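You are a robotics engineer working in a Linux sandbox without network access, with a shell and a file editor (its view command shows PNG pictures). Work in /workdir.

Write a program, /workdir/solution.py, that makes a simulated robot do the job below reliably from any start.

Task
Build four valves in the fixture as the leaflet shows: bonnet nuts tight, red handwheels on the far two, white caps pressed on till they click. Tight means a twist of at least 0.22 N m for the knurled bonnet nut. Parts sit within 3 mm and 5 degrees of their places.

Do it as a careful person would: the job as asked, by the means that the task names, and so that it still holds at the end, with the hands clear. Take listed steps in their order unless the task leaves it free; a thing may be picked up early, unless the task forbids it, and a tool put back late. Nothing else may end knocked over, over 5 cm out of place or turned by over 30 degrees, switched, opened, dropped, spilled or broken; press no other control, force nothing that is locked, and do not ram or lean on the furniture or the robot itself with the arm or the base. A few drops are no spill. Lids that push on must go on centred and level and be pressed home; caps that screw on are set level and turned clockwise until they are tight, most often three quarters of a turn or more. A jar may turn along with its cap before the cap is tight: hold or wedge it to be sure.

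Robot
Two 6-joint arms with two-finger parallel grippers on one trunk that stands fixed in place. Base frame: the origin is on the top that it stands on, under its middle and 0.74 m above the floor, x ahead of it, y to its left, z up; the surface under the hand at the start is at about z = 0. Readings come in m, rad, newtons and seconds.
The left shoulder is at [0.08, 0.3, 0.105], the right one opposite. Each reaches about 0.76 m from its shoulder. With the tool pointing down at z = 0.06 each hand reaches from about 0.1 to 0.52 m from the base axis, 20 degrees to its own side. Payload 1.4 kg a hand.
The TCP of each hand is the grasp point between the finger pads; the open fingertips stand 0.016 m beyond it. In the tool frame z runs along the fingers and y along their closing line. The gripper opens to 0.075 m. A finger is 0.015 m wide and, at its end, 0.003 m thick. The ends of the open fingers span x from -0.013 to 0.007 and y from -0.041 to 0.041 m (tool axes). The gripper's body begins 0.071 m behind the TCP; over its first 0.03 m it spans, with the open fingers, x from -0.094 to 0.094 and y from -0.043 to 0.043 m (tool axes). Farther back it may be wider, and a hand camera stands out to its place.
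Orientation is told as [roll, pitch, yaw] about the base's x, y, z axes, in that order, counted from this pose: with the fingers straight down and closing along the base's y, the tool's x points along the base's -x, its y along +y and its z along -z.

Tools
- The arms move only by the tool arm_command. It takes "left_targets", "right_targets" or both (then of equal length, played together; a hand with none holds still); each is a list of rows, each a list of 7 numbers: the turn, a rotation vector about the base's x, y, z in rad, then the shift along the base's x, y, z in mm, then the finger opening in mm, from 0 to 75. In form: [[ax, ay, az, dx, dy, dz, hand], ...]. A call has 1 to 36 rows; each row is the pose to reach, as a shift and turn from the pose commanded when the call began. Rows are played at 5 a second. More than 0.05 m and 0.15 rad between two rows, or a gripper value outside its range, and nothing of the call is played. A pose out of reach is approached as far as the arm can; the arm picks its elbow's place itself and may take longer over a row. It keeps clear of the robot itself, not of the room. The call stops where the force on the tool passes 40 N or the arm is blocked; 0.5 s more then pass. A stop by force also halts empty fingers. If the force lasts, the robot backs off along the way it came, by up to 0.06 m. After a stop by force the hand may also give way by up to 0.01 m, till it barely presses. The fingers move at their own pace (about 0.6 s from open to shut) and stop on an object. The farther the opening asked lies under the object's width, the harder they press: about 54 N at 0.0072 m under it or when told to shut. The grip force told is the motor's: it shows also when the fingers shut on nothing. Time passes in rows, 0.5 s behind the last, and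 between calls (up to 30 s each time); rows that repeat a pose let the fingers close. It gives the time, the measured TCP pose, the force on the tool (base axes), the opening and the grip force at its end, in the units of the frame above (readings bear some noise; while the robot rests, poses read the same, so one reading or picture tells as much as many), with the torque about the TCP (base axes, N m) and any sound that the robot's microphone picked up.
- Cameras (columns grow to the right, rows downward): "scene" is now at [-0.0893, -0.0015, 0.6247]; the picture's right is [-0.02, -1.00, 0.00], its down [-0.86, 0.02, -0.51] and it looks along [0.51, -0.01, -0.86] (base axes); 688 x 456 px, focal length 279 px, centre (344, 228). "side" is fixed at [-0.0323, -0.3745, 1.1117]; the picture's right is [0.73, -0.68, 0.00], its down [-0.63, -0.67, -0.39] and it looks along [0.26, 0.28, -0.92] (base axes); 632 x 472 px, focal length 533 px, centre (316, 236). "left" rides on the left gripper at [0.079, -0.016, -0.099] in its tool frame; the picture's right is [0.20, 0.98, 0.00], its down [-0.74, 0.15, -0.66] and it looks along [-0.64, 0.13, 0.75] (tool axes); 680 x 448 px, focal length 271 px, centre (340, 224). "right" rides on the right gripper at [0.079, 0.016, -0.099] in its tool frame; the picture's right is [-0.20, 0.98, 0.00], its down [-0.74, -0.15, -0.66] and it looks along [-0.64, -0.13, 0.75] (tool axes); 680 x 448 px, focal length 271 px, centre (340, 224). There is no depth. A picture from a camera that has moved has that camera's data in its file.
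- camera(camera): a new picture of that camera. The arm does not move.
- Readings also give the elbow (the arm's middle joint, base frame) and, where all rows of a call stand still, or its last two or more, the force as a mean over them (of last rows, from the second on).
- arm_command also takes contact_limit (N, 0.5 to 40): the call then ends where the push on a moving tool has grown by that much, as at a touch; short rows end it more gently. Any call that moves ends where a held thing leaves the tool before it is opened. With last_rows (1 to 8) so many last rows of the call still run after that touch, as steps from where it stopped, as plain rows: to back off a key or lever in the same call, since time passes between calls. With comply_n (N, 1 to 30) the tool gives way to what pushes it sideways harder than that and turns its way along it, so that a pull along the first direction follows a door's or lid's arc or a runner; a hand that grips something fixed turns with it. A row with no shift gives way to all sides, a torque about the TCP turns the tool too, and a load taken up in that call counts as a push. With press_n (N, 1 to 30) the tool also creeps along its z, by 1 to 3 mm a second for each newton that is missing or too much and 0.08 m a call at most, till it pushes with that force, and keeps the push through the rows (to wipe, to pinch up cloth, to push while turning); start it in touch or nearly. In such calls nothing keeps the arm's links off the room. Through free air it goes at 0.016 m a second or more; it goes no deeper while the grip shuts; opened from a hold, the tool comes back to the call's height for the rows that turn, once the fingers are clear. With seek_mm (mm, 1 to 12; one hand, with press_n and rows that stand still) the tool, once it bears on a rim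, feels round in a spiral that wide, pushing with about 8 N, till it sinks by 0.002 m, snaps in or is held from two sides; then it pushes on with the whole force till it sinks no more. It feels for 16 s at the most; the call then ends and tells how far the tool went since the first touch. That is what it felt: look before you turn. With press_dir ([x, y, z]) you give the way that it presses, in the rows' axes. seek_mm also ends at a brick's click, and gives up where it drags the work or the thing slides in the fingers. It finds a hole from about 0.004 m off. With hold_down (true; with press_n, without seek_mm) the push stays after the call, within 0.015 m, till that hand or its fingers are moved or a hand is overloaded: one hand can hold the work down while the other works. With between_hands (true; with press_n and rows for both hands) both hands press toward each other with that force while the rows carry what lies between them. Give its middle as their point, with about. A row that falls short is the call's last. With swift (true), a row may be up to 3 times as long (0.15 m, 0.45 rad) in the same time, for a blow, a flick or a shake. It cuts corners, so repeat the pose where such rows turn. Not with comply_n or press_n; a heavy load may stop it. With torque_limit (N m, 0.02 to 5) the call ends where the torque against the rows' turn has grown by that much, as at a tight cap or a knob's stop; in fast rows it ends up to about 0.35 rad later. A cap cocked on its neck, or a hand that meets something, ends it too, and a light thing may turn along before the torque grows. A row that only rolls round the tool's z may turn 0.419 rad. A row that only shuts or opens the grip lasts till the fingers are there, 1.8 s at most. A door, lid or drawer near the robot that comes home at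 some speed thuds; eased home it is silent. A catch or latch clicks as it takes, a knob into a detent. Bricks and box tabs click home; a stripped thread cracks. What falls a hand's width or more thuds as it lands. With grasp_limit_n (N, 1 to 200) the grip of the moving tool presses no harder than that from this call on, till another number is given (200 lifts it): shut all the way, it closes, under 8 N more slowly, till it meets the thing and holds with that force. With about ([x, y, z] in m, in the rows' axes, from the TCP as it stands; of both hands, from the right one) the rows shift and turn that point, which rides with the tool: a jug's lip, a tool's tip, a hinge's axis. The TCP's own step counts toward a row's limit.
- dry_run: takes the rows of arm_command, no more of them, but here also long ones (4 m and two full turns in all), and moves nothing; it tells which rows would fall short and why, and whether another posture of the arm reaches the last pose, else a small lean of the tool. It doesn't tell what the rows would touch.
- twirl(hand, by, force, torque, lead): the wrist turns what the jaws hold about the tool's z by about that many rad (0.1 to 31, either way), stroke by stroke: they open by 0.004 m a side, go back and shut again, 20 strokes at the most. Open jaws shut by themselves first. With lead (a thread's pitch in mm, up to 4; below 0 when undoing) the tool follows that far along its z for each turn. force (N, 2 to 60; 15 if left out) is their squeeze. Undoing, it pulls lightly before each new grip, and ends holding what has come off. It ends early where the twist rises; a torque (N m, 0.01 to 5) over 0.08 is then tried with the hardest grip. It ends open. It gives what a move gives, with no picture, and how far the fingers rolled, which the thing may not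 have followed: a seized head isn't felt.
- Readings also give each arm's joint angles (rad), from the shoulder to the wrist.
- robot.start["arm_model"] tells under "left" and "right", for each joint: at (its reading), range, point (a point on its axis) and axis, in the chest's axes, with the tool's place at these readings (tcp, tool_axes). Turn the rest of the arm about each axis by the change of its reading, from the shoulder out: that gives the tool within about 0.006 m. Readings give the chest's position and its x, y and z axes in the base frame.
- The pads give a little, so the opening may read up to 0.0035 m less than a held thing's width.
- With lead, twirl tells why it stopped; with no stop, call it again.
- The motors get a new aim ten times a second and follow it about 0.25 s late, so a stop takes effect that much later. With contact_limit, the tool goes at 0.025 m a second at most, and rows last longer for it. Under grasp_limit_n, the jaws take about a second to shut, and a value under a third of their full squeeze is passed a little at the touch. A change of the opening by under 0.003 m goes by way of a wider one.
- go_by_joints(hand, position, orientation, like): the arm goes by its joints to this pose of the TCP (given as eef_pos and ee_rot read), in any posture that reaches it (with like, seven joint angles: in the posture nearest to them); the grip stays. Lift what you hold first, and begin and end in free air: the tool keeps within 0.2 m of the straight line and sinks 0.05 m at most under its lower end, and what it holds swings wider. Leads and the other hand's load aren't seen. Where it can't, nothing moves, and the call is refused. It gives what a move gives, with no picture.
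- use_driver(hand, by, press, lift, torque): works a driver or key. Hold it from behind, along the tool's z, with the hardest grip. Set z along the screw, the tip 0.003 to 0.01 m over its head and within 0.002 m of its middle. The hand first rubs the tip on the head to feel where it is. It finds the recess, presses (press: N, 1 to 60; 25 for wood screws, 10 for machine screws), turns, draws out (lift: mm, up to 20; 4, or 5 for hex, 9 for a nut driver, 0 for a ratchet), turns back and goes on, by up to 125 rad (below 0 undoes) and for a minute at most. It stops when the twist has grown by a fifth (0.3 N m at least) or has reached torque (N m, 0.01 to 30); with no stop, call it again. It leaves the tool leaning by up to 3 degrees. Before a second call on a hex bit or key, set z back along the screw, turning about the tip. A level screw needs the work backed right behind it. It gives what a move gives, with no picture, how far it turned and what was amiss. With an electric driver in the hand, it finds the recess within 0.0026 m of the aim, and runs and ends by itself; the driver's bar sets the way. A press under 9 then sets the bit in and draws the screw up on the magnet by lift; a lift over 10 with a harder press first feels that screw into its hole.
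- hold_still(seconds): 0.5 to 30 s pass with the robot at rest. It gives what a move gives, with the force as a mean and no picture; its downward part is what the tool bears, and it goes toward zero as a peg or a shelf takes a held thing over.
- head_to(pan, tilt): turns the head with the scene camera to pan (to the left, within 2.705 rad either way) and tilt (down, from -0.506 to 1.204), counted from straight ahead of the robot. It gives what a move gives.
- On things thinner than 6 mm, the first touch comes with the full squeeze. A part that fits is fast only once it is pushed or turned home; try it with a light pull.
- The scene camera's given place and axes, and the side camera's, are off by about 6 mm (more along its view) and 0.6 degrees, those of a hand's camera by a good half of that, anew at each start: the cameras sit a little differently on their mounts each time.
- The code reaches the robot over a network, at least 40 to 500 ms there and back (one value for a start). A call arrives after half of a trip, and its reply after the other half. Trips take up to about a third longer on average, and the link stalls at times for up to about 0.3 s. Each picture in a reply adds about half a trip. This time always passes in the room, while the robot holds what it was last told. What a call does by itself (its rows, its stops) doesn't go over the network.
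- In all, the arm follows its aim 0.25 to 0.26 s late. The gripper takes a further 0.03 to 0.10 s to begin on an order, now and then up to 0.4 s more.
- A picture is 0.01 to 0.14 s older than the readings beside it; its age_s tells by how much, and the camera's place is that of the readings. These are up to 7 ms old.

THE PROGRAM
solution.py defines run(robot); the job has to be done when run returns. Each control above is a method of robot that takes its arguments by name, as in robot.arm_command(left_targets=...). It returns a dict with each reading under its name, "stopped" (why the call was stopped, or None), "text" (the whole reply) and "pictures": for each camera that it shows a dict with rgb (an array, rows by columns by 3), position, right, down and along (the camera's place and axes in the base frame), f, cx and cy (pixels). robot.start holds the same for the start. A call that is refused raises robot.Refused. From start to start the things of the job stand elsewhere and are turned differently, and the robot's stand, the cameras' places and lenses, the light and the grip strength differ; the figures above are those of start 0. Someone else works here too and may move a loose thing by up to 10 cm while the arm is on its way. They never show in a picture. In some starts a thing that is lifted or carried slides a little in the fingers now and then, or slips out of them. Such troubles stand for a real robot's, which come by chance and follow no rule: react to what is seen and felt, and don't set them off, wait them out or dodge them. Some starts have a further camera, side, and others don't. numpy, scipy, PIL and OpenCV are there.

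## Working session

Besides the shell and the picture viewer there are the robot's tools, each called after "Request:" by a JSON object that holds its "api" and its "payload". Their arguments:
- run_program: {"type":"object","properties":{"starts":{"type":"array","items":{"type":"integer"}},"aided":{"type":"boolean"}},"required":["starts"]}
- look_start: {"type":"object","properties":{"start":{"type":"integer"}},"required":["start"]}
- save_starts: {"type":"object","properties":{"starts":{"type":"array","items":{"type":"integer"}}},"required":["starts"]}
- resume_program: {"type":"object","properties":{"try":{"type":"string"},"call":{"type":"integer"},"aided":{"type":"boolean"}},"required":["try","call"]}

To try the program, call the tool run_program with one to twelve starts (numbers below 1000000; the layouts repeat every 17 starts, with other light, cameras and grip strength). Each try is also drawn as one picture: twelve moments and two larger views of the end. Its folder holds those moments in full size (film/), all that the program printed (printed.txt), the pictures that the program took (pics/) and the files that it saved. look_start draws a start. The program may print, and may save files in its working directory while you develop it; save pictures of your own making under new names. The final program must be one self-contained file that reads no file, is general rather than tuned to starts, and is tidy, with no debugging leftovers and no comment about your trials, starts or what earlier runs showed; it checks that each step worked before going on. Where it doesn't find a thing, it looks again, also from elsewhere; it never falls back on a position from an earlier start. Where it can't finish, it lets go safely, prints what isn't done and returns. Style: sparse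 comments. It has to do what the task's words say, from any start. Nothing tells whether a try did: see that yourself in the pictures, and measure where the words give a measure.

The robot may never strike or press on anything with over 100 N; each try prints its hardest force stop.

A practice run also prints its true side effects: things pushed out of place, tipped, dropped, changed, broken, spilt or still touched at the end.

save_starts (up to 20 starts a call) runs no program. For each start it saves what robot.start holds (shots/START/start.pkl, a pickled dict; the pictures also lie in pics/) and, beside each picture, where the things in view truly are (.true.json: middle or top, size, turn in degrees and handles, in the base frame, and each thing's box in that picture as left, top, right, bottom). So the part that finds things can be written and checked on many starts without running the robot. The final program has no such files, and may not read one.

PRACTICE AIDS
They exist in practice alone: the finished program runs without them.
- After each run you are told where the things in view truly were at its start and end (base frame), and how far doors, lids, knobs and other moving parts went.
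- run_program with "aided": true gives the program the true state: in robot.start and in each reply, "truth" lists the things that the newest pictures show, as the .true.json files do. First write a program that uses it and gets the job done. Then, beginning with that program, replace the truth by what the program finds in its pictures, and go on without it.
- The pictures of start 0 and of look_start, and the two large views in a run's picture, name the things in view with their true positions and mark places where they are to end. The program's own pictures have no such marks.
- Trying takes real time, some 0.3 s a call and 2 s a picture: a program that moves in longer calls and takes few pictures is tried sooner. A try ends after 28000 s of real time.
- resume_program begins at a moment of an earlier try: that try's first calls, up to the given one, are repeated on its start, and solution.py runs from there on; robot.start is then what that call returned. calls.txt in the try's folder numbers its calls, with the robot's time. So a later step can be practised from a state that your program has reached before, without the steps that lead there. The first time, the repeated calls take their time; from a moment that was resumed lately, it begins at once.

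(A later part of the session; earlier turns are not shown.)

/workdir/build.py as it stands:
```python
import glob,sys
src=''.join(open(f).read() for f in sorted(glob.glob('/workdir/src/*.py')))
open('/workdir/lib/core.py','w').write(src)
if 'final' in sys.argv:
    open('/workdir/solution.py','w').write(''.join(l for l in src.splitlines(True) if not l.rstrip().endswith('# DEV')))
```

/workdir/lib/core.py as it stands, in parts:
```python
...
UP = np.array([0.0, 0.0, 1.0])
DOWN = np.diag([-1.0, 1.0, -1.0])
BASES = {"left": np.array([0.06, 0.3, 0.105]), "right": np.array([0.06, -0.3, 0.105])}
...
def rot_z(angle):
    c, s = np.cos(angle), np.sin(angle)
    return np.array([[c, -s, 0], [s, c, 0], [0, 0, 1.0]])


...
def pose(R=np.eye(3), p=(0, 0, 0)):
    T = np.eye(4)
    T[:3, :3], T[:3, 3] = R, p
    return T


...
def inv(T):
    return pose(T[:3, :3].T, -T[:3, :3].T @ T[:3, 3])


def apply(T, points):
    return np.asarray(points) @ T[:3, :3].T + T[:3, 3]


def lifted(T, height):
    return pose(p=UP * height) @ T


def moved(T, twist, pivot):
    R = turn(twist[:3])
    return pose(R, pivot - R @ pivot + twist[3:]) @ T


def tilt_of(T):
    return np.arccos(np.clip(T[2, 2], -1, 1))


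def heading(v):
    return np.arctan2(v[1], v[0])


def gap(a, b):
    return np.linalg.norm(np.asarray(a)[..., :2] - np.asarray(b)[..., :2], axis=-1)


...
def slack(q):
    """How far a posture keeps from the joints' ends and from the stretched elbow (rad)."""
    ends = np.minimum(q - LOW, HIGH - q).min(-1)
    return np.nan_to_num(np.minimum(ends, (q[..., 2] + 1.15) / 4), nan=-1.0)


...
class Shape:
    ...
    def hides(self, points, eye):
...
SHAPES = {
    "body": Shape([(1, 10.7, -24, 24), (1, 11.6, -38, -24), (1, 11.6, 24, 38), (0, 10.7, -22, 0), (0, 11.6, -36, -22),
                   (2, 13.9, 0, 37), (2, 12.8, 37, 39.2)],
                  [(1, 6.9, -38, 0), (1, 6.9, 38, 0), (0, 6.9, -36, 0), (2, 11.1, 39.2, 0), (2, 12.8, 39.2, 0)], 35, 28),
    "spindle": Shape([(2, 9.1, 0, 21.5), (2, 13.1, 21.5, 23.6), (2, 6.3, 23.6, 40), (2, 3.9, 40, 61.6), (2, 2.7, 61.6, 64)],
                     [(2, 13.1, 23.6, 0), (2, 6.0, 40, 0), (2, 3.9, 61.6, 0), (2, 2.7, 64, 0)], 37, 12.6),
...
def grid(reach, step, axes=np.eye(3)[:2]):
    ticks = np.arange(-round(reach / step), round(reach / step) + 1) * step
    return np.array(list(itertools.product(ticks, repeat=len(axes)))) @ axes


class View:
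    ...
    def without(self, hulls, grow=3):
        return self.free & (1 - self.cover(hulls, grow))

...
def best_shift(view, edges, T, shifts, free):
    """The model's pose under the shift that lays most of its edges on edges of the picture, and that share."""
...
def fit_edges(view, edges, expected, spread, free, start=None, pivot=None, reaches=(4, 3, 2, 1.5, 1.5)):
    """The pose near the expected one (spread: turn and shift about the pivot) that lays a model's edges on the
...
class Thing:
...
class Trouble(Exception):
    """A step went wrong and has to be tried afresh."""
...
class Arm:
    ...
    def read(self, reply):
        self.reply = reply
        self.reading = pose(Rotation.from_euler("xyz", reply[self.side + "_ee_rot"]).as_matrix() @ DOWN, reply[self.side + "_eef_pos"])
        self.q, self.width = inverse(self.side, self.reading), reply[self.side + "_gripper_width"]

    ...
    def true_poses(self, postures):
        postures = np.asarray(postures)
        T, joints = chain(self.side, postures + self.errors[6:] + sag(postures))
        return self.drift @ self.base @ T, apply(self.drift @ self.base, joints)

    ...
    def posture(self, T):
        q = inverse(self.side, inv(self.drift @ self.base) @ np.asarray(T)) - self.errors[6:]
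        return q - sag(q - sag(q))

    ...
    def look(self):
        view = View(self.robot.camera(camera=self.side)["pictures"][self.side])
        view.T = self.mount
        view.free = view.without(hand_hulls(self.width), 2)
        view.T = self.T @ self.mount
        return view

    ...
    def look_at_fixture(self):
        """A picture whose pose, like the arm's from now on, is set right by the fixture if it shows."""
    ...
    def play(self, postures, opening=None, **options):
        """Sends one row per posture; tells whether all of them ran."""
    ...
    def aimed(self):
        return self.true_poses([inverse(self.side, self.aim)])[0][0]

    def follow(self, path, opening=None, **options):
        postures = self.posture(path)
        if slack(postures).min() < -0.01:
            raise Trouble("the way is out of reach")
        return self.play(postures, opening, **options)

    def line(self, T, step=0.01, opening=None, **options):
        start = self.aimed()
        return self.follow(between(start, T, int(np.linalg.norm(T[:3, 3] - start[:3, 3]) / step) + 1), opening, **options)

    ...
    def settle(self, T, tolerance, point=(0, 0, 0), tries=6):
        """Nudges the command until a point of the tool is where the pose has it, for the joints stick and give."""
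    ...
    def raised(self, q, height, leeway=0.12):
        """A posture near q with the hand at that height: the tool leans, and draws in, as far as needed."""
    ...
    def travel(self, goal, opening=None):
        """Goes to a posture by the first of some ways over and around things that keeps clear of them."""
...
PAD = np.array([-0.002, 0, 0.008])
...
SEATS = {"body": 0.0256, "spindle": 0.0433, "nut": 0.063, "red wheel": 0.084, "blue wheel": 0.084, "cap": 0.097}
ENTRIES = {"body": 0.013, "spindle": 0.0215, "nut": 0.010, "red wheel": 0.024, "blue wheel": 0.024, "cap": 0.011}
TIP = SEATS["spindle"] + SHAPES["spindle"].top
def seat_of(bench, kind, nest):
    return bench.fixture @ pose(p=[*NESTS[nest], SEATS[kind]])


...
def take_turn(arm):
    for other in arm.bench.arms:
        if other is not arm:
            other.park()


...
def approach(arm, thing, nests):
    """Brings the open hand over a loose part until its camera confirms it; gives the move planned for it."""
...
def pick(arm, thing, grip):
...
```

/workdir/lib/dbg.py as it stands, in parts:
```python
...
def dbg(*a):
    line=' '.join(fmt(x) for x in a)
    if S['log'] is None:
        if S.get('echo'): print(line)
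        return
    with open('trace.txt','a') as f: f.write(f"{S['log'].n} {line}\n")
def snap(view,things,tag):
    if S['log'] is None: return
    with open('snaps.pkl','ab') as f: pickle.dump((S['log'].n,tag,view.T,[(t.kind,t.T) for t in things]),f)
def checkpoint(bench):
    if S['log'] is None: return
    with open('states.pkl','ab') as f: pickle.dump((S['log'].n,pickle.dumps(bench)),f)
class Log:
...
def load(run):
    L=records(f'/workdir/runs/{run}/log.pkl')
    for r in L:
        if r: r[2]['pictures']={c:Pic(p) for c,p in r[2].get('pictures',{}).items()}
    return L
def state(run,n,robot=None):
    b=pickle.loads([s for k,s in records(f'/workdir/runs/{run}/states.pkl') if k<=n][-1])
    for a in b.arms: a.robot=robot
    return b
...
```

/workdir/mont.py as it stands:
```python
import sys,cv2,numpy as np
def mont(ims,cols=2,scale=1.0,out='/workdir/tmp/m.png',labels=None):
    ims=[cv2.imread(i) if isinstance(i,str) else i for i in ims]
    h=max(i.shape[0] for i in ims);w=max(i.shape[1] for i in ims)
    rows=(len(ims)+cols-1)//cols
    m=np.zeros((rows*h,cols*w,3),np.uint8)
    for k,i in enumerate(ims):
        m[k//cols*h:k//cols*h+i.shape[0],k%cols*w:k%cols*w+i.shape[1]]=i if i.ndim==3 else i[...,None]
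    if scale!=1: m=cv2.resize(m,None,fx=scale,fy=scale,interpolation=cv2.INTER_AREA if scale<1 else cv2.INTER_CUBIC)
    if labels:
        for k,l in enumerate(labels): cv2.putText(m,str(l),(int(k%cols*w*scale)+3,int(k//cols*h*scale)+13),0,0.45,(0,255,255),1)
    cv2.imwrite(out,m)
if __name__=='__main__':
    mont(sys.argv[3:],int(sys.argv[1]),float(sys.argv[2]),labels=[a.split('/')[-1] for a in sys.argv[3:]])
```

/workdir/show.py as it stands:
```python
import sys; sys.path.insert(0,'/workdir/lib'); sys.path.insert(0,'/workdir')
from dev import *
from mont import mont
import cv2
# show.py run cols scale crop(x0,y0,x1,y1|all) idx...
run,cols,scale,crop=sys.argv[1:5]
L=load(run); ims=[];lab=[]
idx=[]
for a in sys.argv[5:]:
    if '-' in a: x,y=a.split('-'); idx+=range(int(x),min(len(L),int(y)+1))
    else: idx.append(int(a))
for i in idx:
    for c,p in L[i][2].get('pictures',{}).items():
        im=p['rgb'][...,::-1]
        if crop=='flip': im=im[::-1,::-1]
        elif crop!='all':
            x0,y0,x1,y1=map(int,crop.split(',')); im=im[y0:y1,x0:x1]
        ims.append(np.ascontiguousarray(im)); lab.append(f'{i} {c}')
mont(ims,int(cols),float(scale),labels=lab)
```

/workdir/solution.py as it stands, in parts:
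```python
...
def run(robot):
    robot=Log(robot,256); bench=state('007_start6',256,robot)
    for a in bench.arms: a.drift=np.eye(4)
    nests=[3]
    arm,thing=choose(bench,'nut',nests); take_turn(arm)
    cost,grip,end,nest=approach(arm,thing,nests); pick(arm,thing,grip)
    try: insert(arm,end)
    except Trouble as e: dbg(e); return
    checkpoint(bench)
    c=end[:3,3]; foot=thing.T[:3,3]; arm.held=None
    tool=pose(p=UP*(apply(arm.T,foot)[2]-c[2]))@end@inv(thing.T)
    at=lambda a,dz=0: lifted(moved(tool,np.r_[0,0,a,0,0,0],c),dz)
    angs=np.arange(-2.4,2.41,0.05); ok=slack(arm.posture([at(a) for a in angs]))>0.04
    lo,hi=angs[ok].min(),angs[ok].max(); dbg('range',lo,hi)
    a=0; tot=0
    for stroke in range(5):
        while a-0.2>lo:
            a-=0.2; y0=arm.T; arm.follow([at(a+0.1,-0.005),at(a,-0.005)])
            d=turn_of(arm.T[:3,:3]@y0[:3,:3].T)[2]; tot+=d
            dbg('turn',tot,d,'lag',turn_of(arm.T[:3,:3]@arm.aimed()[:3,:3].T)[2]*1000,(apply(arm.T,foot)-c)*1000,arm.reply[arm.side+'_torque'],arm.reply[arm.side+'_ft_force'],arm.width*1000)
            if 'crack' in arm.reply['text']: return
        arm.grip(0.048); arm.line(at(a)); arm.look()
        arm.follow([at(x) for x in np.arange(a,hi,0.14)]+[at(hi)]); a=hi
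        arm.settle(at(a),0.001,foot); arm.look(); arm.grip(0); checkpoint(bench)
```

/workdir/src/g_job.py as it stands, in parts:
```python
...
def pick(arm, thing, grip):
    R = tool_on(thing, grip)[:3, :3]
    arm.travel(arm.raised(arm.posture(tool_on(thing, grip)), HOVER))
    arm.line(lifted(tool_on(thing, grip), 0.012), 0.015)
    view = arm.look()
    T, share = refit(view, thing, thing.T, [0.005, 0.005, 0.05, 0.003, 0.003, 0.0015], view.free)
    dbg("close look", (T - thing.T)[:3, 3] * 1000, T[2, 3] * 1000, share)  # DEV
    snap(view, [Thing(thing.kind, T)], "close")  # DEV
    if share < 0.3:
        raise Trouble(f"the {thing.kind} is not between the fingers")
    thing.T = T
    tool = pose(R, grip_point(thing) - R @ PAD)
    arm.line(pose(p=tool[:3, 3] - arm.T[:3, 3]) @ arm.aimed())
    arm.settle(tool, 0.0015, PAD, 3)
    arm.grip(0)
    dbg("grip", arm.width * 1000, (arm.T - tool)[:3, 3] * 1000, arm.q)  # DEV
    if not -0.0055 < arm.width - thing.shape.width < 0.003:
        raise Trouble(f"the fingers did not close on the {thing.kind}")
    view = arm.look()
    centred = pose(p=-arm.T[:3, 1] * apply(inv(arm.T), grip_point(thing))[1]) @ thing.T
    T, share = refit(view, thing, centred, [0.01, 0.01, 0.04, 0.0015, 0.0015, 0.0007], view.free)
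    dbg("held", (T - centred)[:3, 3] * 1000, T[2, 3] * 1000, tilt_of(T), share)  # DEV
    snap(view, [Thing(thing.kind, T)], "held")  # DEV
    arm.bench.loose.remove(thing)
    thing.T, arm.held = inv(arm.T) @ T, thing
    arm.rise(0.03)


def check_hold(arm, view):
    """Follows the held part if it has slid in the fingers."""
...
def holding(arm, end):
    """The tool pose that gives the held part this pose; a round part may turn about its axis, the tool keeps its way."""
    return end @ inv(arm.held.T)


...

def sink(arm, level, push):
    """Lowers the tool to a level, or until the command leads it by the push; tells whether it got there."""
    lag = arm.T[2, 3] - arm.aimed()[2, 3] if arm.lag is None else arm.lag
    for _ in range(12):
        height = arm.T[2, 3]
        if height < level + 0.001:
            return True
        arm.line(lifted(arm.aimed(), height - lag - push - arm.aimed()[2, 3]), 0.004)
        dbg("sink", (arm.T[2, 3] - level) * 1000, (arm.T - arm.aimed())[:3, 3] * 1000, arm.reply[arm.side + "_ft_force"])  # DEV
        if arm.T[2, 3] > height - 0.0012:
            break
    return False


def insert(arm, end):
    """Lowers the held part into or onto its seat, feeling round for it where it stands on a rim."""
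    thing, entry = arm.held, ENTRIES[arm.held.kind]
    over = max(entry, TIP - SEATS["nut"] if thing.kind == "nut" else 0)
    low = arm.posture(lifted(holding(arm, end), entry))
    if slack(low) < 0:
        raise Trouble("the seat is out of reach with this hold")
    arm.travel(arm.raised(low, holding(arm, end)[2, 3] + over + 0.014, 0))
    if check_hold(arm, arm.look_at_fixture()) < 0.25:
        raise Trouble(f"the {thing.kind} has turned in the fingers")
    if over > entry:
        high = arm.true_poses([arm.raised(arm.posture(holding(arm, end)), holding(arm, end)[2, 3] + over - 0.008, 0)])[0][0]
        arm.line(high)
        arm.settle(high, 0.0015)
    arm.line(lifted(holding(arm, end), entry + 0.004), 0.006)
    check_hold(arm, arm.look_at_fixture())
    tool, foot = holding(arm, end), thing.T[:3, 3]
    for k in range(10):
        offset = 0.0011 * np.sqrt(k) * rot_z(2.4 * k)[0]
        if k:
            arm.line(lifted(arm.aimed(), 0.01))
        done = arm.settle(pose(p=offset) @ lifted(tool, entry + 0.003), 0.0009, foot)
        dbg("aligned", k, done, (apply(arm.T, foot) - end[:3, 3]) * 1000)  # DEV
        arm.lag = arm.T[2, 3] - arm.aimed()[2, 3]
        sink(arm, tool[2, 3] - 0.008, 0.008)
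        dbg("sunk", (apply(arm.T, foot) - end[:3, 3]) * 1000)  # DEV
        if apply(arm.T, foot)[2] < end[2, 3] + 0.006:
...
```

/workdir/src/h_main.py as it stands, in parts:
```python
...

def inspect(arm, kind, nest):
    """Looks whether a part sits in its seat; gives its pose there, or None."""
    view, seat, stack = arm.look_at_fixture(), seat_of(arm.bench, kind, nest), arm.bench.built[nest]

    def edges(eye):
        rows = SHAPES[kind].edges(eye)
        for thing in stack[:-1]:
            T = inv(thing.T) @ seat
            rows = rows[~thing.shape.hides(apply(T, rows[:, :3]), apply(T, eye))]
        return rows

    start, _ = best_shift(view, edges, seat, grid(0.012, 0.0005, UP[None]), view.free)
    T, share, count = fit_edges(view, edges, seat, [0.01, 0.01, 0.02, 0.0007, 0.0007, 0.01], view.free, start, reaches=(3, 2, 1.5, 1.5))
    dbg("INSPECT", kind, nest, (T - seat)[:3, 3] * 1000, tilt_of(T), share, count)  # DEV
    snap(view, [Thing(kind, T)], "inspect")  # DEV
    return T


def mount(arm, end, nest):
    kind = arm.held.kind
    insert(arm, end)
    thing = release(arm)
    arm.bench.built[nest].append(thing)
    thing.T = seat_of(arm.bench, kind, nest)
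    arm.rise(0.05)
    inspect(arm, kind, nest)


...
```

View /workdir/tmp/m.png

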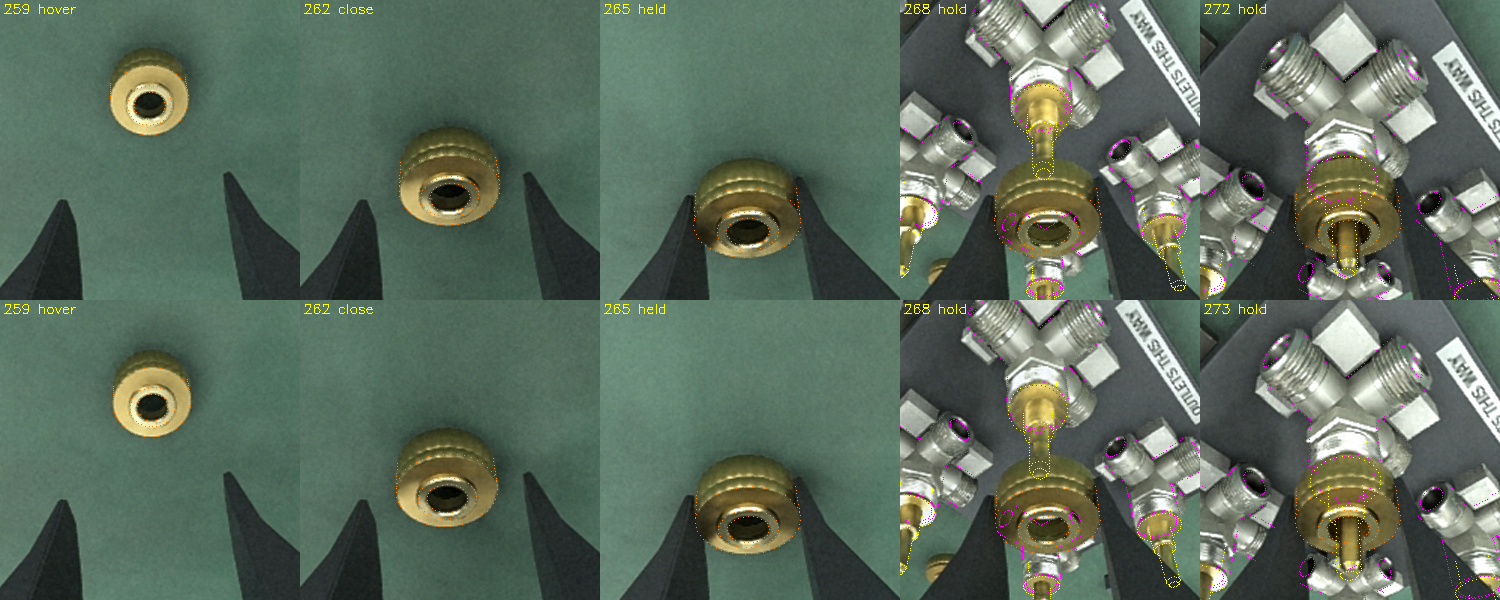

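```bash
cd /workdir && python3 - <<'EOF'
p='src/g_job.py'; s=open(p).read()
old=s[s.index("def sink(arm"):]
s=s.replace(old,'''def sink(arm, level, push):
    """Lowers the tool to a level, or until it stands still with the command leading it by the push."""
    lag = np.clip(arm.T[2, 3] - arm.aimed()[2, 3], -0.012, 0.002)
    for _ in range(12):
        height = arm.T[2, 3]
        arm.line(lifted(arm.aimed(), height - lag - push - arm.aimed()[2, 3]), 0.004)
        dbg("sink", (arm.T[2, 3] - level) * 1000, (arm.T - arm.aimed())[:3, 3] * 1000, arm.reply[arm.side + "_ft_force"])  # DEV
        if not level < arm.T[2, 3] < height - 0.0012:
            return


def fit_mounted(arm, view, kind, nest, play):
    """The pose of a part in a nest, with the share of its edges that fit; play is its spread sideways and up."""
    seat = seat_of(arm.bench, kind, nest)
    before = [thing for stack in arm.bench.built for thing in stack
              if gap(thing.middle, view.T[:3, 3]) < gap(seat[:3, 3], view.T[:3, 3]) - 0.02]
    hulls = [hull for thing in before for hull in thing.hulls()]
    free = view.without(hulls + [apply(arm.T, hull) for hull in (arm.held.hulls() if arm.held else [])], 2)

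    def edges(eye):
        rows = SHAPES[kind].edges(eye)
        for thing in arm.bench.built[nest]:
            if thing.kind != kind:
                T = inv(thing.T) @ seat
                rows = rows[~thing.shape.hides(apply(T, rows[:, :3]), apply(T, eye))]
        return rows

    spread = np.array([0.005, 0.005, 0.02, play[0], play[0], play[1]])
    start, _ = best_shift(view, edges, seat, grid(1.5, 0.5, np.diag(spread[3:])), free)
    T, share, count = fit_edges(view, edges, seat, spread, free, start, reaches=(3, 2, 1.5, 1.5))
    dbg("mounted", kind, nest, (T - seat)[:3, 3] * 1000, tilt_of(T), share, count)  # DEV
    snap(view, [Thing(kind, T)], "mounted")  # DEV
    return T, share * min(1, count / 20)


def align(arm, tool, foot, tolerance):
    """Nudges the held part's foot to where the tool pose has it; the height matters less."""
    for _ in range(4):
        miss = apply(tool, foot) - apply(arm.T, foot)
        if np.linalg.norm(miss * [1, 1, 0.2]) < tolerance:
            return
        arm.follow([pose(p=0.85 * miss) @ arm.aimed()])


def insert(arm, end, nest):
    """Lowers the held part into or onto its seat. Where it meets a rim instead, it tries the likeliest place left."""
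    thing, entry = arm.held, ENTRIES[arm.held.kind]
    over = max(entry, TIP - SEATS["nut"] if thing.kind == "nut" else 0)
    low = arm.posture(lifted(holding(arm, end), entry))
    if slack(low) < 0:
        raise Trouble("the seat is out of reach with this hold")
    arm.travel(arm.raised(low, holding(arm, end)[2, 3] + over + 0.014, 0))
    view = arm.look_at_fixture()
    if check_hold(arm, view) < 0.25:
        raise Trouble(f"the {thing.kind} has turned in the fingers")
    if thing.kind != "body":
        guide, share = fit_mounted(arm, view, "body" if thing.kind == "spindle" else "spindle", nest, (0.001, 0.0002))
        end = pose(end[:3, :3], [*apply(guide, UP * 0.04)[:2], end[2, 3]]) if share > 0.4 else end
    if over > entry:
        high = arm.true_poses([arm.raised(arm.posture(holding(arm, end)), holding(arm, end)[2, 3] + over - 0.008, 0)])[0][0]
        arm.line(high)
        align(arm, high, thing.T[:3, 3], 0.0015)
    tool, foot = holding(arm, end), thing.T[:3, 3]
    arm.line(pose(p=(arm.aimed() - arm.T)[:3, 3] * [1, 1, 0]) @ lifted(tool, entry + 0.004), 0.006)
    offsets = grid(0.005, 0.00025)
    chance = (1 + (gap(offsets, (0, 0)) / 0.0015) ** 2) ** -2
    for k in range(20):
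        aim = offsets[cv2.GaussianBlur(chance.reshape(41, 41), (0, 0), 2).argmax()]
        align(arm, pose(p=aim) @ lifted(tool, entry + 0.003), foot, 0.0007)
        dbg("aligned", k, aim * 1000, (apply(arm.T, foot) - end[:3, 3]) * 1000)  # DEV
        above = arm.aimed()
        sink(arm, tool[2, 3] - 0.008, 0.008)
        place = apply(arm.T, foot) - end[:3, 3]
        dbg("sunk", place * 1000)  # DEV
        if place[2] < 0.005:
            return
        chance *= 1 - 0.9 * np.exp(-(gap(offsets, place) / 0.001) ** 4)
        arm.line(lifted(above, 0.001), 0.005)
    raise Trouble(f"the {thing.kind} does not go into its seat")
''')
s=s.replace("    arm.settle(tool, 0.0015, PAD, 3)\n","    arm.settle(tool, 0.0015, PAD, 3)\n")
open(p,'w').write(s)
p='src/h_main.py'; s=open(p).read()
s=s.replace(s[s.index("def inspect("):s.index("def mount(")],"").replace("insert(arm, end)","insert(arm, end, nest)").replace("inspect(arm, kind, nest)","fit_mounted(arm, arm.look_at_fixture(), kind, nest, (0.0007, 0.003))")
open(p,'w').write(s)
EOF
sed -i 's/insert(arm,end)/insert(arm,end,nest)/' solution.py; python3 build.py
```

```text
(no output)
```

Request:
{"api": "resume_program", "payload": {"try": "007_start6", "call": 256, "aided": true}}

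```text
start 6: the program ran to its end; ended at 591 s after 151 calls; force stops 0; side effects: valve nut is still touched; picture: runs/010_start6/film.png
truly, at the start (base frame, m): nickel-plated valve body middle [0.246, 0.432, 0.025], turned -155.0 degrees; valve spindle middle [0.227, 0.164, 0.032], turned -36.0 degrees; red handwheel middle [0.386, -0.119, 0.007], turned -114.0 degrees; nickel-plated valve body middle [0.548, 0.313, 0.025], turned 110.0 degrees; valve spindle middle [0.431, 0.479, 0.032], turned -94.0 degrees; red handwheel middle [0.363, -0.218, 0.007], turned -78.0 degrees; nickel-plated valve body middle [0.22, -0.141, 0.025], turned 101.0 degrees; valve spindle middle [0.446, 0.29, 0.032], turned 0.0 degrees; blue handwheel middle [0.627, -0.369, 0.007], turned 31.0 degrees; nickel-plated valve body middle [0.125, 0.06, 0.025], turned 5.0 degrees; valve spindle middle [0.263, 0.216, 0.032], turned 82.0 degrees; blue handwheel middle [0.464, -0.201, 0.007], turned -68.0 degrees; knurled bonnet nut middle [0.512, -0.131, 0.009], turned 19.0 degrees; white spindle cap middle [0.451, 0.332, 0.007], turned -149.0 degrees; knurled bonnet nut middle [0.478, 0.096, 0.009], turned 15.0 degrees; white spindle cap middle [0.517, 0.212, 0.007], turned -6.0 degrees
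truly, at the end (base frame, m): nickel-plated valve body middle [0.357, 0.105, 0.039], turned -89.0 degrees; valve spindle middle [0.37, -0.005, 0.075], turned -22.0 degrees; red handwheel middle [0.386, -0.119, 0.007], turned -114.0 degrees; nickel-plated valve body middle [0.261, 0.105, 0.039], turned -90.0 degrees; valve spindle middle [0.274, 0.104, 0.075], turned -169.0 degrees; red handwheel middle [0.363, -0.218, 0.007], turned -78.0 degrees; nickel-plated valve body middle [0.358, -0.006, 0.039], turned -90.0 degrees; valve spindle middle [0.275, -0.005, 0.075], turned -36.0 degrees; blue handwheel middle [0.627, -0.369, 0.007], turned 31.0 degrees; nickel-plated valve body middle [0.262, -0.004, 0.04], turned -91.0 degrees; valve spindle middle [0.37, 0.105, 0.075], turned 82.0 degrees; blue handwheel middle [0.464, -0.201, 0.007], turned -68.0 degrees; knurled bonnet nut middle [0.512, -0.131, 0.009], turned 19.0 degrees; white spindle cap middle [0.451, 0.332, 0.007], turned -149.0 degrees; knurled bonnet nut middle [0.478, 0.096, 0.009], turned 15.0 degrees; white spindle cap middle [0.517, 0.212, 0.007], turned -6.0 degrees
```

```bash
cd /workdir && cut -c1-170 runs/010_start6/trace.txt | tail -n +5 | grep -v " sink"
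```

```text
269 sight [-0.24 0.05 -0.58]
269 hold 0.68 0.68 [-0.01 0.01 0.05] [-0.00 0.00 0.00]
269 mounted spindle 3 [-1.23 -0.42 -0.02] 0.00 0.64 54
272 aligned 0 [0.00 0.00 0.00] [-0.1 -0.3 11.8]
274 sunk [0.1 0.1 9.7]
277 aligned 1 [-0.75 -0.50 0.00] [-0.3 -0.6 12.6]
281 sunk [0.41 -0.40 0.31]
281 range -2.10 1.90
282 turn -0.19 -0.19 lag 15.74 [-0.79 -1.02 0.07] [0.11 -0.05 0.13] [1.10 1.90 2.80] 35.20
283 turn -0.39 -0.19 lag 20.75 [-1.30 -0.41 -0.04] [-0.04 0.07 0.08] [-0.70 -1.00 3.00] 35.20
284 turn -0.59 -0.20 lag 16.68 [-1.21 -0.07 0.03] [-0.15 -0.06 0.11] [-0.30 -1.50 3.00] 35.20
285 turn -0.79 -0.20 lag 17.92 [-0.93 -0.22 -0.04] [-0.13 -0.04 0.16] [-1.10 -2.70 0.80] 35.20
286 turn -0.98 -0.19 lag 24.34 [-1.84 0.84 0.01] [-0.15 -0.10 0.15] [-1.10 -1.40 2.60] 35.20
287 turn -1.19 -0.21 lag 19.04 [-0.93 0.50 0.22] [-0.15 -0.01 0.11] [-3.0 -3.5 0.4] 35.20
288 turn -1.38 -0.20 lag 22.19 [-0.74 0.60 -0.12] [-0.12 -0.04 0.13] [-4.6 -5.8 -0.3] 35.20
289 turn -1.59 -0.20 lag 18.68 [-1.12 1.06 -0.08] [-0.08 0.02 0.13] [-3.9 -6.8 -1.2] 35.20
290 turn -1.79 -0.21 lag 13.36 [-0.20 0.85 -0.11] [-0.16 -0.06 0.12] [-2.8 -6.0 -0.2] 35.20
291 turn -1.99 -0.20 lag 15.09 [-0.55 1.28 0.30] [-0.24 -0.05 0.10] [1.10 -0.10 2.70] 35.20
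302 turn -2.19 -0.19 lag 10.13 [-0.94 0.87 0.27] [-0.08 0.26 0.17] [1.60 -0.20 3.10] 35.90
303 turn -2.38 -0.20 lag 12.68 [-0.75 0.83 0.43] [-0.14 0.13 0.09] [1.00 0.20 3.00] 35.90
304 turn -2.59 -0.20 lag 10.02 [-0.27 0.99 0.56] [-0.16 0.21 0.09] [2.2 2.2 4.8] 35.90
305 turn -2.78 -0.20 lag 13.80 [-0.47 1.36 0.04] [-0.01 0.23 0.09] [-1.8 -4.1 1.0] 35.90
306 turn -2.99 -0.20 lag 9.70 [0.06 1.16 0.28] [-0.04 0.21 0.06] [2.1 2.4 3.2] 35.90
307 turn -3.18 -0.20 lag 10.89 [1.00 0.51 0.20] [-0.08 0.04 0.13] [-4.3 -5.3 -0.1] 35.90
308 turn -3.39 -0.20 lag 10.66 [0.84 1.35 0.05] [-0.09 0.21 0.12] [0.00 -0.40 2.30] 35.90
309 turn -3.58 -0.20 lag 12.79 [1.37 1.16 0.05] [-0.06 0.18 0.13] [-1.00 -2.30 2.80] 35.90
310 turn -3.78 -0.20 lag 14.56 [0.61 1.30 -0.12] [-0.19 0.07 0.12] [-0.70 -2.00 1.20] 35.90
311 turn -3.98 -0.20 lag 15.40 [1.27 1.04 -0.14] [-0.11 0.20 0.14] [0.90 0.30 1.90] 35.90
312 turn -4.18 -0.20 lag 20.08 [1.48 0.97 -0.06] [-0.10 0.09 0.05] [0.20 -0.30 1.80] 35.90
313 turn -4.38 -0.20 lag 19.32 [1.20 1.31 -0.18] [-0.11 0.15 0.09] [2.2 1.1 3.4] 35.90
314 turn -4.58 -0.20 lag 17.71 [1.69 0.80 -0.27] [-0.02 0.15 0.08] [0.80 -0.50 2.00] 35.90
315 turn -4.78 -0.20 lag 18.41 [1.54 0.49 -0.42] [-0.10 0.00 0.13] [-2.8 -5.7 0.6] 35.90
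316 turn -4.98 -0.20 lag 15.43 [2.24 0.02 0.05] [-0.23 -0.06 0.14] [1.3 2.0 3.6] 35.90
317 turn -5.18 -0.20 lag 16.31 [2.57 -1.19 -0.24] [-0.20 -0.01 0.14] [-3.1 -3.7 1.9] 35.90
318 turn -5.38 -0.20 lag 19.08 [1.49 -0.37 -0.00] [-0.27 -0.02 0.08] [2.1 1.2 4.7] 35.90
319 turn -5.58 -0.20 lag 14.18 [1.11 -0.81 -0.38] [-0.20 -0.04 0.15] [-1.7 -4.2 0.3] 35.90
320 turn -5.78 -0.20 lag 13.38 [0.42 -1.01 -0.41] [-0.17 -0.12 0.13] [-3.4 -6.8 -0.1] 35.90
328 turn -5.97 -0.19 lag 8.61 [-1.22 1.19 0.10] [-0.23 0.14 0.12] [4.3 3.8 4.7] 35.90
329 turn -6.17 -0.20 lag 8.70 [-1.05 1.47 0.25] [-0.11 0.25 0.12] [5.4 6.8 5.1] 35.90
330 turn -6.37 -0.20 lag 11.84 [-0.49 1.62 0.06] [-0.21 0.14 0.09] [4.2 5.5 5.4] 35.90
331 turn -6.57 -0.20 lag 9.11 [-0.29 1.69 0.21] [-0.18 0.12 0.13] [4.0 4.1 4.4] 35.90
332 turn -6.77 -0.20 lag 12.06 [0.80 1.44 0.11] [-0.24 0.05 0.11] [4.4 4.9 4.5] 35.90
333 turn -6.97 -0.20 lag 13.17 [-0.14 2.79 0.18] [-0.23 0.07 0.17] [6.0 5.0 5.8] 35.90
334 turn -7.17 -0.20 lag 13.95 [0.31 2.74 -0.14] [-0.08 0.06 0.13] [-1.50 -2.30 1.60] 35.90
335 turn -7.37 -0.20 lag 16.49 [1.23 2.36 0.15] [-0.13 0.09 0.14] [5.7 5.7 4.4] 35.90
336 turn -7.57 -0.20 lag 11.56 [1.71 1.70 -0.16] [-0.09 0.15 0.10] [0.20 -0.40 2.10] 35.90
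337 turn -7.77 -0.20 lag 13.86 [1.68 2.00 -0.27] [-0.10 0.23 0.13] [1.3 0.4 3.3] 35.90
338 turn -7.96 -0.19 lag 21.52 [2.40 1.52 -0.48] [-0.09 0.04 0.07] [0.90 -1.00 1.10] 35.90
339 turn -8.17 -0.21 lag 14.95 [2.42 1.52 -0.49] [-0.15 0.04 0.11] [0.70 0.00 2.90] 35.90
340 turn -8.36 -0.20 lag 18.72 [2.60 1.04 -0.29] [-0.15 0.03 0.11] [0.30 -0.50 2.50] 35.90
341 turn -8.56 -0.20 lag 21.40 [2.55 0.51 -0.34] [-0.26 -0.01 0.13] [0.40 -1.10 2.50] 35.90
342 turn -8.77 -0.20 lag 17.40 [3.5 -0.6 -0.3] [-0.18 -0.03 0.16] [-2.40 -1.80 0.20] 35.90
343 turn -8.97 -0.20 lag 13.31 [3.3 -1.0 -0.4] [-0.22 -0.16 0.12] [-4.4 -5.0 -0.1] 35.90
344 turn -9.17 -0.20 lag 15.01 [2.70 -1.47 -0.12] [-0.16 0.01 0.10] [-1.60 -1.80 1.80] 35.90
345 turn -9.37 -0.20 lag 13.81 [2.48 -2.07 -0.37] [-0.16 -0.03 0.11] [-5.3 -5.9 0.7] 35.90
346 turn -9.56 -0.20 lag 18.22 [2.06 -2.33 -0.42] [-0.20 -0.08 0.09] [-1.80 -2.90 3.10] 35.90
355 turn -9.75 -0.19 lag 12.57 [-0.36 0.74 0.52] [-0.31 0.08 0.11] [3.3 4.3 6.2] 35.90
356 turn -9.95 -0.20 lag 12.41 [-0.92 1.64 0.53] [-0.20 0.14 0.10] [2.6 2.5 4.3] 35.90
357 turn -10.15 -0.20 lag 12.92 [-0.33 1.55 0.79] [-0.18 0.17 0.11] [5.0 6.5 6.0] 35.90
358 turn -10.35 -0.20 lag 14.12 [-0.82 2.20 0.50] [-0.18 0.26 0.15] [6.3 5.9 7.1] 35.90
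359 turn -10.56 -0.21 lag 8.60 [0.54 1.66 0.42] [-0.17 0.22 0.12] [4.5 5.0 6.0] 35.90
360 turn -10.76 -0.20 lag 11.47 [0.11 2.37 0.30] [-0.06 0.27 0.08] [3.9 2.7 4.4] 35.90
361 turn -10.95 -0.20 lag 12.31 [0.87 1.93 0.30] [-0.15 0.26 0.08] [3.4 3.4 5.6] 35.90
362 turn -11.15 -0.20 lag 12.34 [1.58 1.66 0.24] [-0.13 0.05 0.14] [4.4 4.2 4.3] 35.90
363 turn -11.35 -0.19 lag 19.59 [1.31 1.94 -0.10] [-0.17 0.03 0.10] [2.0 3.2 3.9] 35.90
364 turn -11.56 -0.21 lag 10.46 [1.63 1.99 -0.20] [-0.10 0.12 0.13] [-1.60 -2.50 2.10] 35.90
365 turn -11.75 -0.20 lag 14.52 [1.99 1.69 -0.19] [-0.02 0.06 0.13] [1.7 2.6 3.9] 35.90
366 turn -11.95 -0.20 lag 18.35 [2.30 1.05 -0.09] [-0.22 -0.03 0.11] [-0.20 -1.00 3.00] 35.90
367 turn -12.15 -0.20 lag 18.32 [2.41 0.71 -0.29] [-0.09 0.08 0.14] [-2.0 -3.2 1.2] 35.90
368 turn -12.35 -0.20 lag 18.40 [3.19 0.20 -0.41] [-0.28 -0.20 0.12] [-3.2 -3.7 0.8] 35.90
369 turn -12.55 -0.20 lag 20.40 [1.96 0.55 0.01] [-0.27 -0.04 0.12] [-1.00 -2.90 1.90] 35.90
370 turn -12.75 -0.21 lag 14.88 [1.98 -0.55 0.12] [-0.31 0.00 0.15] [0.8 -0.2 3.9] 35.90
371 turn -12.95 -0.20 lag 17.08 [1.52 -0.49 -0.18] [-0.06 0.00 0.13] [-3.9 -6.2 -0.3] 35.90
372 turn -13.15 -0.20 lag 20.06 [1.23 -0.46 -0.33] [-0.08 0.12 0.14] [3.3 2.7 4.5] 35.90
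373 turn -13.35 -0.20 lag 16.91 [1.47 -1.49 -0.28] [-0.19 -0.08 0.09] [-1.20 -1.90 1.50] 35.90
382 turn -13.54 -0.19 lag 11.16 [-0.99 0.80 0.62] [-0.20 0.18 0.10] [2.2 2.4 4.9] 36.30
383 turn -13.74 -0.20 lag 9.74 [-0.99 0.88 0.86] [-0.18 0.24 0.08] [5.0 5.4 5.9] 36.30
384 turn -13.94 -0.20 lag 8.41 [-1.17 1.16 0.33] [-0.13 0.17 0.12] [-0.7 -3.8 1.5] 36.30
385 turn -14.14 -0.20 lag 7.90 [-0.40 0.90 0.38] [-0.09 0.26 0.07] [1.9 1.7 4.8] 36.30
386 turn -14.34 -0.20 lag 8.71 [-0.54 1.49 0.38] [-0.09 0.20 0.16] [-1.50 -2.70 1.60] 36.30
387 turn -14.54 -0.20 lag 11.92 [0.18 1.25 0.49] [-0.16 0.10 0.14] [-0.8 -0.2 4.0] 36.30
388 turn -14.74 -0.20 lag 13.11 [1.10 0.86 0.25] [-0.13 0.14 0.06] [-1.20 -0.90 2.40] 36.30
389 turn -14.94 -0.20 lag 11.45 [1.13 1.20 0.34] [-0.04 0.20 0.14] [0.9 1.3 3.2] 36.30
390 turn -15.13 -0.19 lag 16.74 [1.16 1.20 0.12] [-0.06 0.17 0.12] [0.9 0.2 3.6] 36.30
391 turn -15.34 -0.20 lag 14.03 [1.42 1.26 -0.00] [-0.09 0.20 0.11] [1.2 -0.3 3.7] 36.30
392 turn -15.53 -0.19 lag 21.51 [1.36 1.31 0.20] [-0.03 0.17 0.12] [1.2 1.4 4.8] 36.30
393 turn -15.74 -0.21 lag 15.95 [1.72 1.23 0.01] [0.05 0.16 0.09] [4.0 3.2 4.1] 36.30
394 turn -15.93 -0.20 lag 17.91 [2.43 0.52 -0.03] [-0.33 -0.12 0.11] [3.1 4.7 5.2] 36.30
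395 turn -16.13 -0.20 lag 19.00 [2.34 0.15 0.06] [-0.26 0.02 0.12] [1.9 3.5 5.3] 36.30
396 turn -16.33 -0.20 lag 19.60 [2.26 -0.25 0.02] [-0.27 0.00 0.13] [0.1 -0.8 3.7] 36.30
397 turn -16.53 -0.20 lag 19.26 [1.98 -0.71 0.02] [-0.29 -0.03 0.06] [-0.9 -1.7 3.2] 36.30
398 turn -16.74 -0.20 lag 15.65 [1.74 -0.76 0.03] [-0.16 -0.02 0.13] [-3.9 -6.0 1.2] 36.30
399 turn -16.94 -0.20 lag 15.28 [1.60 -1.05 -0.13] [-0.23 -0.10 0.14] [-1.5 -3.9 1.7] 36.30
400 turn -17.13 -0.19 lag 21.23 [0.76 -0.90 -0.15] [-0.21 -0.06 0.18] [-4.7 -7.3 1.0] 36.30
```

```bash
cd /workdir && python3 - <<'EOF'
import sys; sys.path[:0]=['/workdir/lib','/workdir']
from dbg import *
from mont import mont
L=load('010_start6'); ims=[]
for n in range(266,len(L)):
    if L[n][0]=='camera':
        tr=L[n][2].get('truth') or []
        if n<330: print(n,len(tr),[(t['name'][-6:],t['centre'],t['yaw'],t['tilt'],t['foot_top_z']) for t in tr if abs(t['centre'][0]-0.27)<0.03 and abs(t['centre'][1])<0.03])
        ims.append(np.ascontiguousarray(list(L[n][2]['pictures'].values())[0]['rgb'][80:260,250:430,::-1]))
mont(ims[1:5],4,2,out='tmp/a.png')
print(set(t['name'] for r in L if r for t in r[2].get('truth') or []))
EOF
python3 show.py 003_start0 6 0.3 flip 1-140 2>&1 | tail -1; python3 -c "
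from mont import mont; mont(['tmp/a.png','tmp/m.png'],1,out='tmp/b.png')"; python3 -c "
import cv2,numpy as np
a=cv2.imread('/workdir/tmp/a.png');m=cv2.imread('/workdir/tmp/m.png');print(a.shape,m.shape)
w=max(a.shape[1],m.shape[1]);cv2.imwrite('/workdir/tmp/b.png',np.vstack([np.pad(i,((0,0),(0,w-i.shape[1]),(0,0))) for i in (a,m[:700])]))"
```

```text
266 16 [('pindle', [0.273, -0.004, 0.075], -45.0, 0, [0.043, 0.107]), ('e body', [0.261, -0.005, 0.039], -91.0, 0, [0.014, 0.065])]
269 16 [('pindle', [0.273, -0.004, 0.075], -45.0, 0, [0.043, 0.107]), ('e body', [0.261, -0.005, 0.039], -91.0, 0, [0.014, 0.065])]
294 16 [('pindle', [0.275, -0.006, 0.075], -45.0, 0, [0.043, 0.107]), ('e body', [0.262, -0.006, 0.039], -91.0, 0, [0.014, 0.065])]
300 16 [('pindle', [0.275, -0.006, 0.075], -45.0, 0, [0.043, 0.107]), ('e body', [0.262, -0.006, 0.039], -91.0, 0, [0.014, 0.065])]
323 16 [('pindle', [0.275, -0.005, 0.075], -45.0, 0, [0.043, 0.107]), ('e body', [0.262, -0.005, 0.039], -91.0, 0, [0.014, 0.065])]
326 16 [('pindle', [0.275, -0.005, 0.075], -45.0, 0, [0.043, 0.107]), ('e body', [0.262, -0.005, 0.039], -91.0, 0, [0.014, 0.065])]
{'blue handwheel', 'valve spindle', 'nickel-plated valve body', 'knurled bonnet nut', 'white spindle cap', 'red handwheel'}
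(360, 1440, 3) (538, 1224, 3)
```

View /workdir/tmp/b.png

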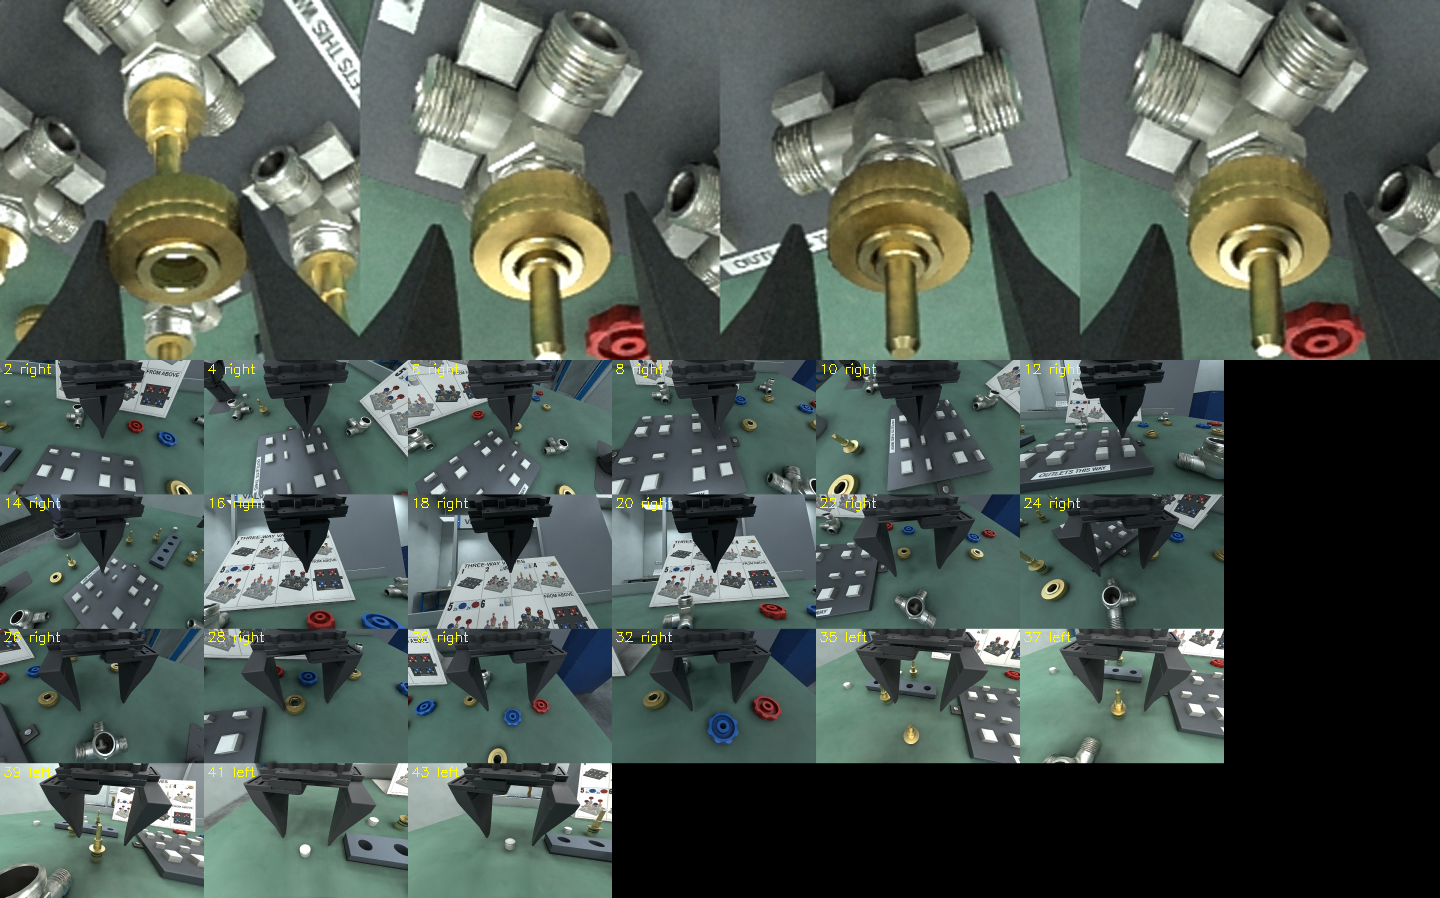

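```bash
cd /workdir && cat >> lib/dbg.py <<'EOF'
def truth_near(reply,p,r=0.035):
    return [(t['name'].split()[-1],t['centre'][:2],t['foot_top_z'],t['yaw'],t['tilt']) for t in reply.get('truth') or [] if np.hypot(t['centre'][0]-p[0],t['centre'][1]-p[1])<r]
EOF
cat > solution.py <<'EOF'
import os; os.environ['OPENBLAS_NUM_THREADS']='1'
import sys; sys.path.insert(0,'/workdir/lib')
from dbg import *
from core import *
@guarded
def run(robot):
    robot=Log(robot,256); bench=state('007_start6',256,robot)
    for a in bench.arms: a.drift=np.eye(4)
    nests=[3]
    arm=bench.arms[1]; thing=min(bench.loose,key=lambda t:gap(t.middle,(0.512,-0.131))); take_turn(arm)
    cost,grip,end,nest=approach(arm,thing,nests); pick(arm,thing,grip)
    insert(arm,end,nest)
    checkpoint(bench)
    foot=thing.T[:3,3]; arm.held=None; c=apply(arm.T,foot)
    tool=pose(end[:3,:3],c)@inv(thing.T)
    at=lambda a,dz=0,d=(0,0): pose(p=[*d,dz])@moved(tool,np.r_[0,0,a,0,0,0],c)
    def rep(s): dbg(s,(apply(arm.T,foot)-end[:3,3])*1000,arm.reply[arm.side+'_torque'][2],arm.reply[arm.side+'_ft_force'][2],truth_near(arm.reply,c))
    rep('set')
    arm.line(at(0,-0.012)); rep('press12')
    arm.line(at(0,-0.022)); rep('press22')
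    for a in (-0.6,-1.2):
        arm.follow([at(a+x,-0.015) for x in (0.5,0.4,0.3,0.2,0.1,0)],torque_limit=0.4); rep('turn')
    arm.line(at(a,-0.004))
    for k in range(3):
        arm.follow([at(a+0.1*(i%2),-0.004,0.0035*(1-(k*12+i)/36)*rot_z(i*0.9)[0,:2]) for i in range(12)]); rep('spiral')
    arm.grip(0.048); arm.line(at(a)); rep('open'); arm.look()
    R=rot_z(heading(c-BASES['right']))@DOWN
    T=pose(R,c+UP*0.018); arm.line(T); arm.settle(T,0.0008); rep('over'); arm.look()
    for k in range(2):
        arm.read(robot.twirl(hand='right',by=6,force=25,torque=0.3,lead=1.5)); rep('twirl'); arm.look()
EOF
```

```text
(no output)
```

Request:
{"api": "resume_program", "payload": {"try": "007_start6", "call": 256, "aided": true}}

```text
start 6: the program ran to its end; ended at 562 s after 44 calls; force stops 0; side effects: valve nut is still touched; picture: runs/011_start6/film.png
truly, at the start (base frame, m): nickel-plated valve body middle [0.246, 0.432, 0.025], turned -155.0 degrees; valve spindle middle [0.227, 0.164, 0.032], turned -36.0 degrees; red handwheel middle [0.386, -0.119, 0.007], turned -114.0 degrees; nickel-plated valve body middle [0.548, 0.313, 0.025], turned 110.0 degrees; valve spindle middle [0.431, 0.479, 0.032], turned -94.0 degrees; red handwheel middle [0.363, -0.218, 0.007], turned -78.0 degrees; nickel-plated valve body middle [0.22, -0.141, 0.025], turned 101.0 degrees; valve spindle middle [0.446, 0.29, 0.032], turned 0.0 degrees; blue handwheel middle [0.627, -0.369, 0.007], turned 31.0 degrees; nickel-plated valve body middle [0.125, 0.06, 0.025], turned 5.0 degrees; valve spindle middle [0.263, 0.216, 0.032], turned 82.0 degrees; blue handwheel middle [0.464, -0.201, 0.007], turned -68.0 degrees; knurled bonnet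 nut middle [0.512, -0.131, 0.009], turned 19.0 degrees; white spindle cap middle [0.451, 0.332, 0.007], turned -149.0 degrees; knurled bonnet nut middle [0.478, 0.096, 0.009], turned 15.0 degrees; white spindle cap middle [0.517, 0.212, 0.007], turned -6.0 degrees
truly, at the end (base frame, m): nickel-plated valve body middle [0.357, 0.105, 0.039], turned -89.0 degrees; valve spindle middle [0.37, -0.005, 0.075], turned -22.0 degrees; red handwheel middle [0.386, -0.119, 0.007], turned -114.0 degrees; nickel-plated valve body middle [0.261, 0.105, 0.039], turned -90.0 degrees; valve spindle middle [0.274, 0.104, 0.075], turned -169.0 degrees; red handwheel middle [0.363, -0.218, 0.007], turned -78.0 degrees; nickel-plated valve body middle [0.358, -0.006, 0.039], turned -90.0 degrees; valve spindle middle [0.273, -0.005, 0.075], turned -44.0 degrees; blue handwheel middle [0.627, -0.369, 0.007], turned 31.0 degrees; nickel-plated valve body middle [0.261, -0.005, 0.039], turned -90.0 degrees; valve spindle middle [0.37, 0.105, 0.075], turned 82.0 degrees; blue handwheel middle [0.464, -0.201, 0.007], turned -68.0 degrees; knurled bonnet nut middle [0.273, -0.005, 0.071], turned -98.0 degrees; white spindle cap middle [0.451, 0.332, 0.007], turned -149.0 degrees; knurled bonnet nut middle [0.478, 0.096, 0.009], turned 15.0 degrees; white spindle cap middle [0.517, 0.212, 0.007], turned -6.0 degrees
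```

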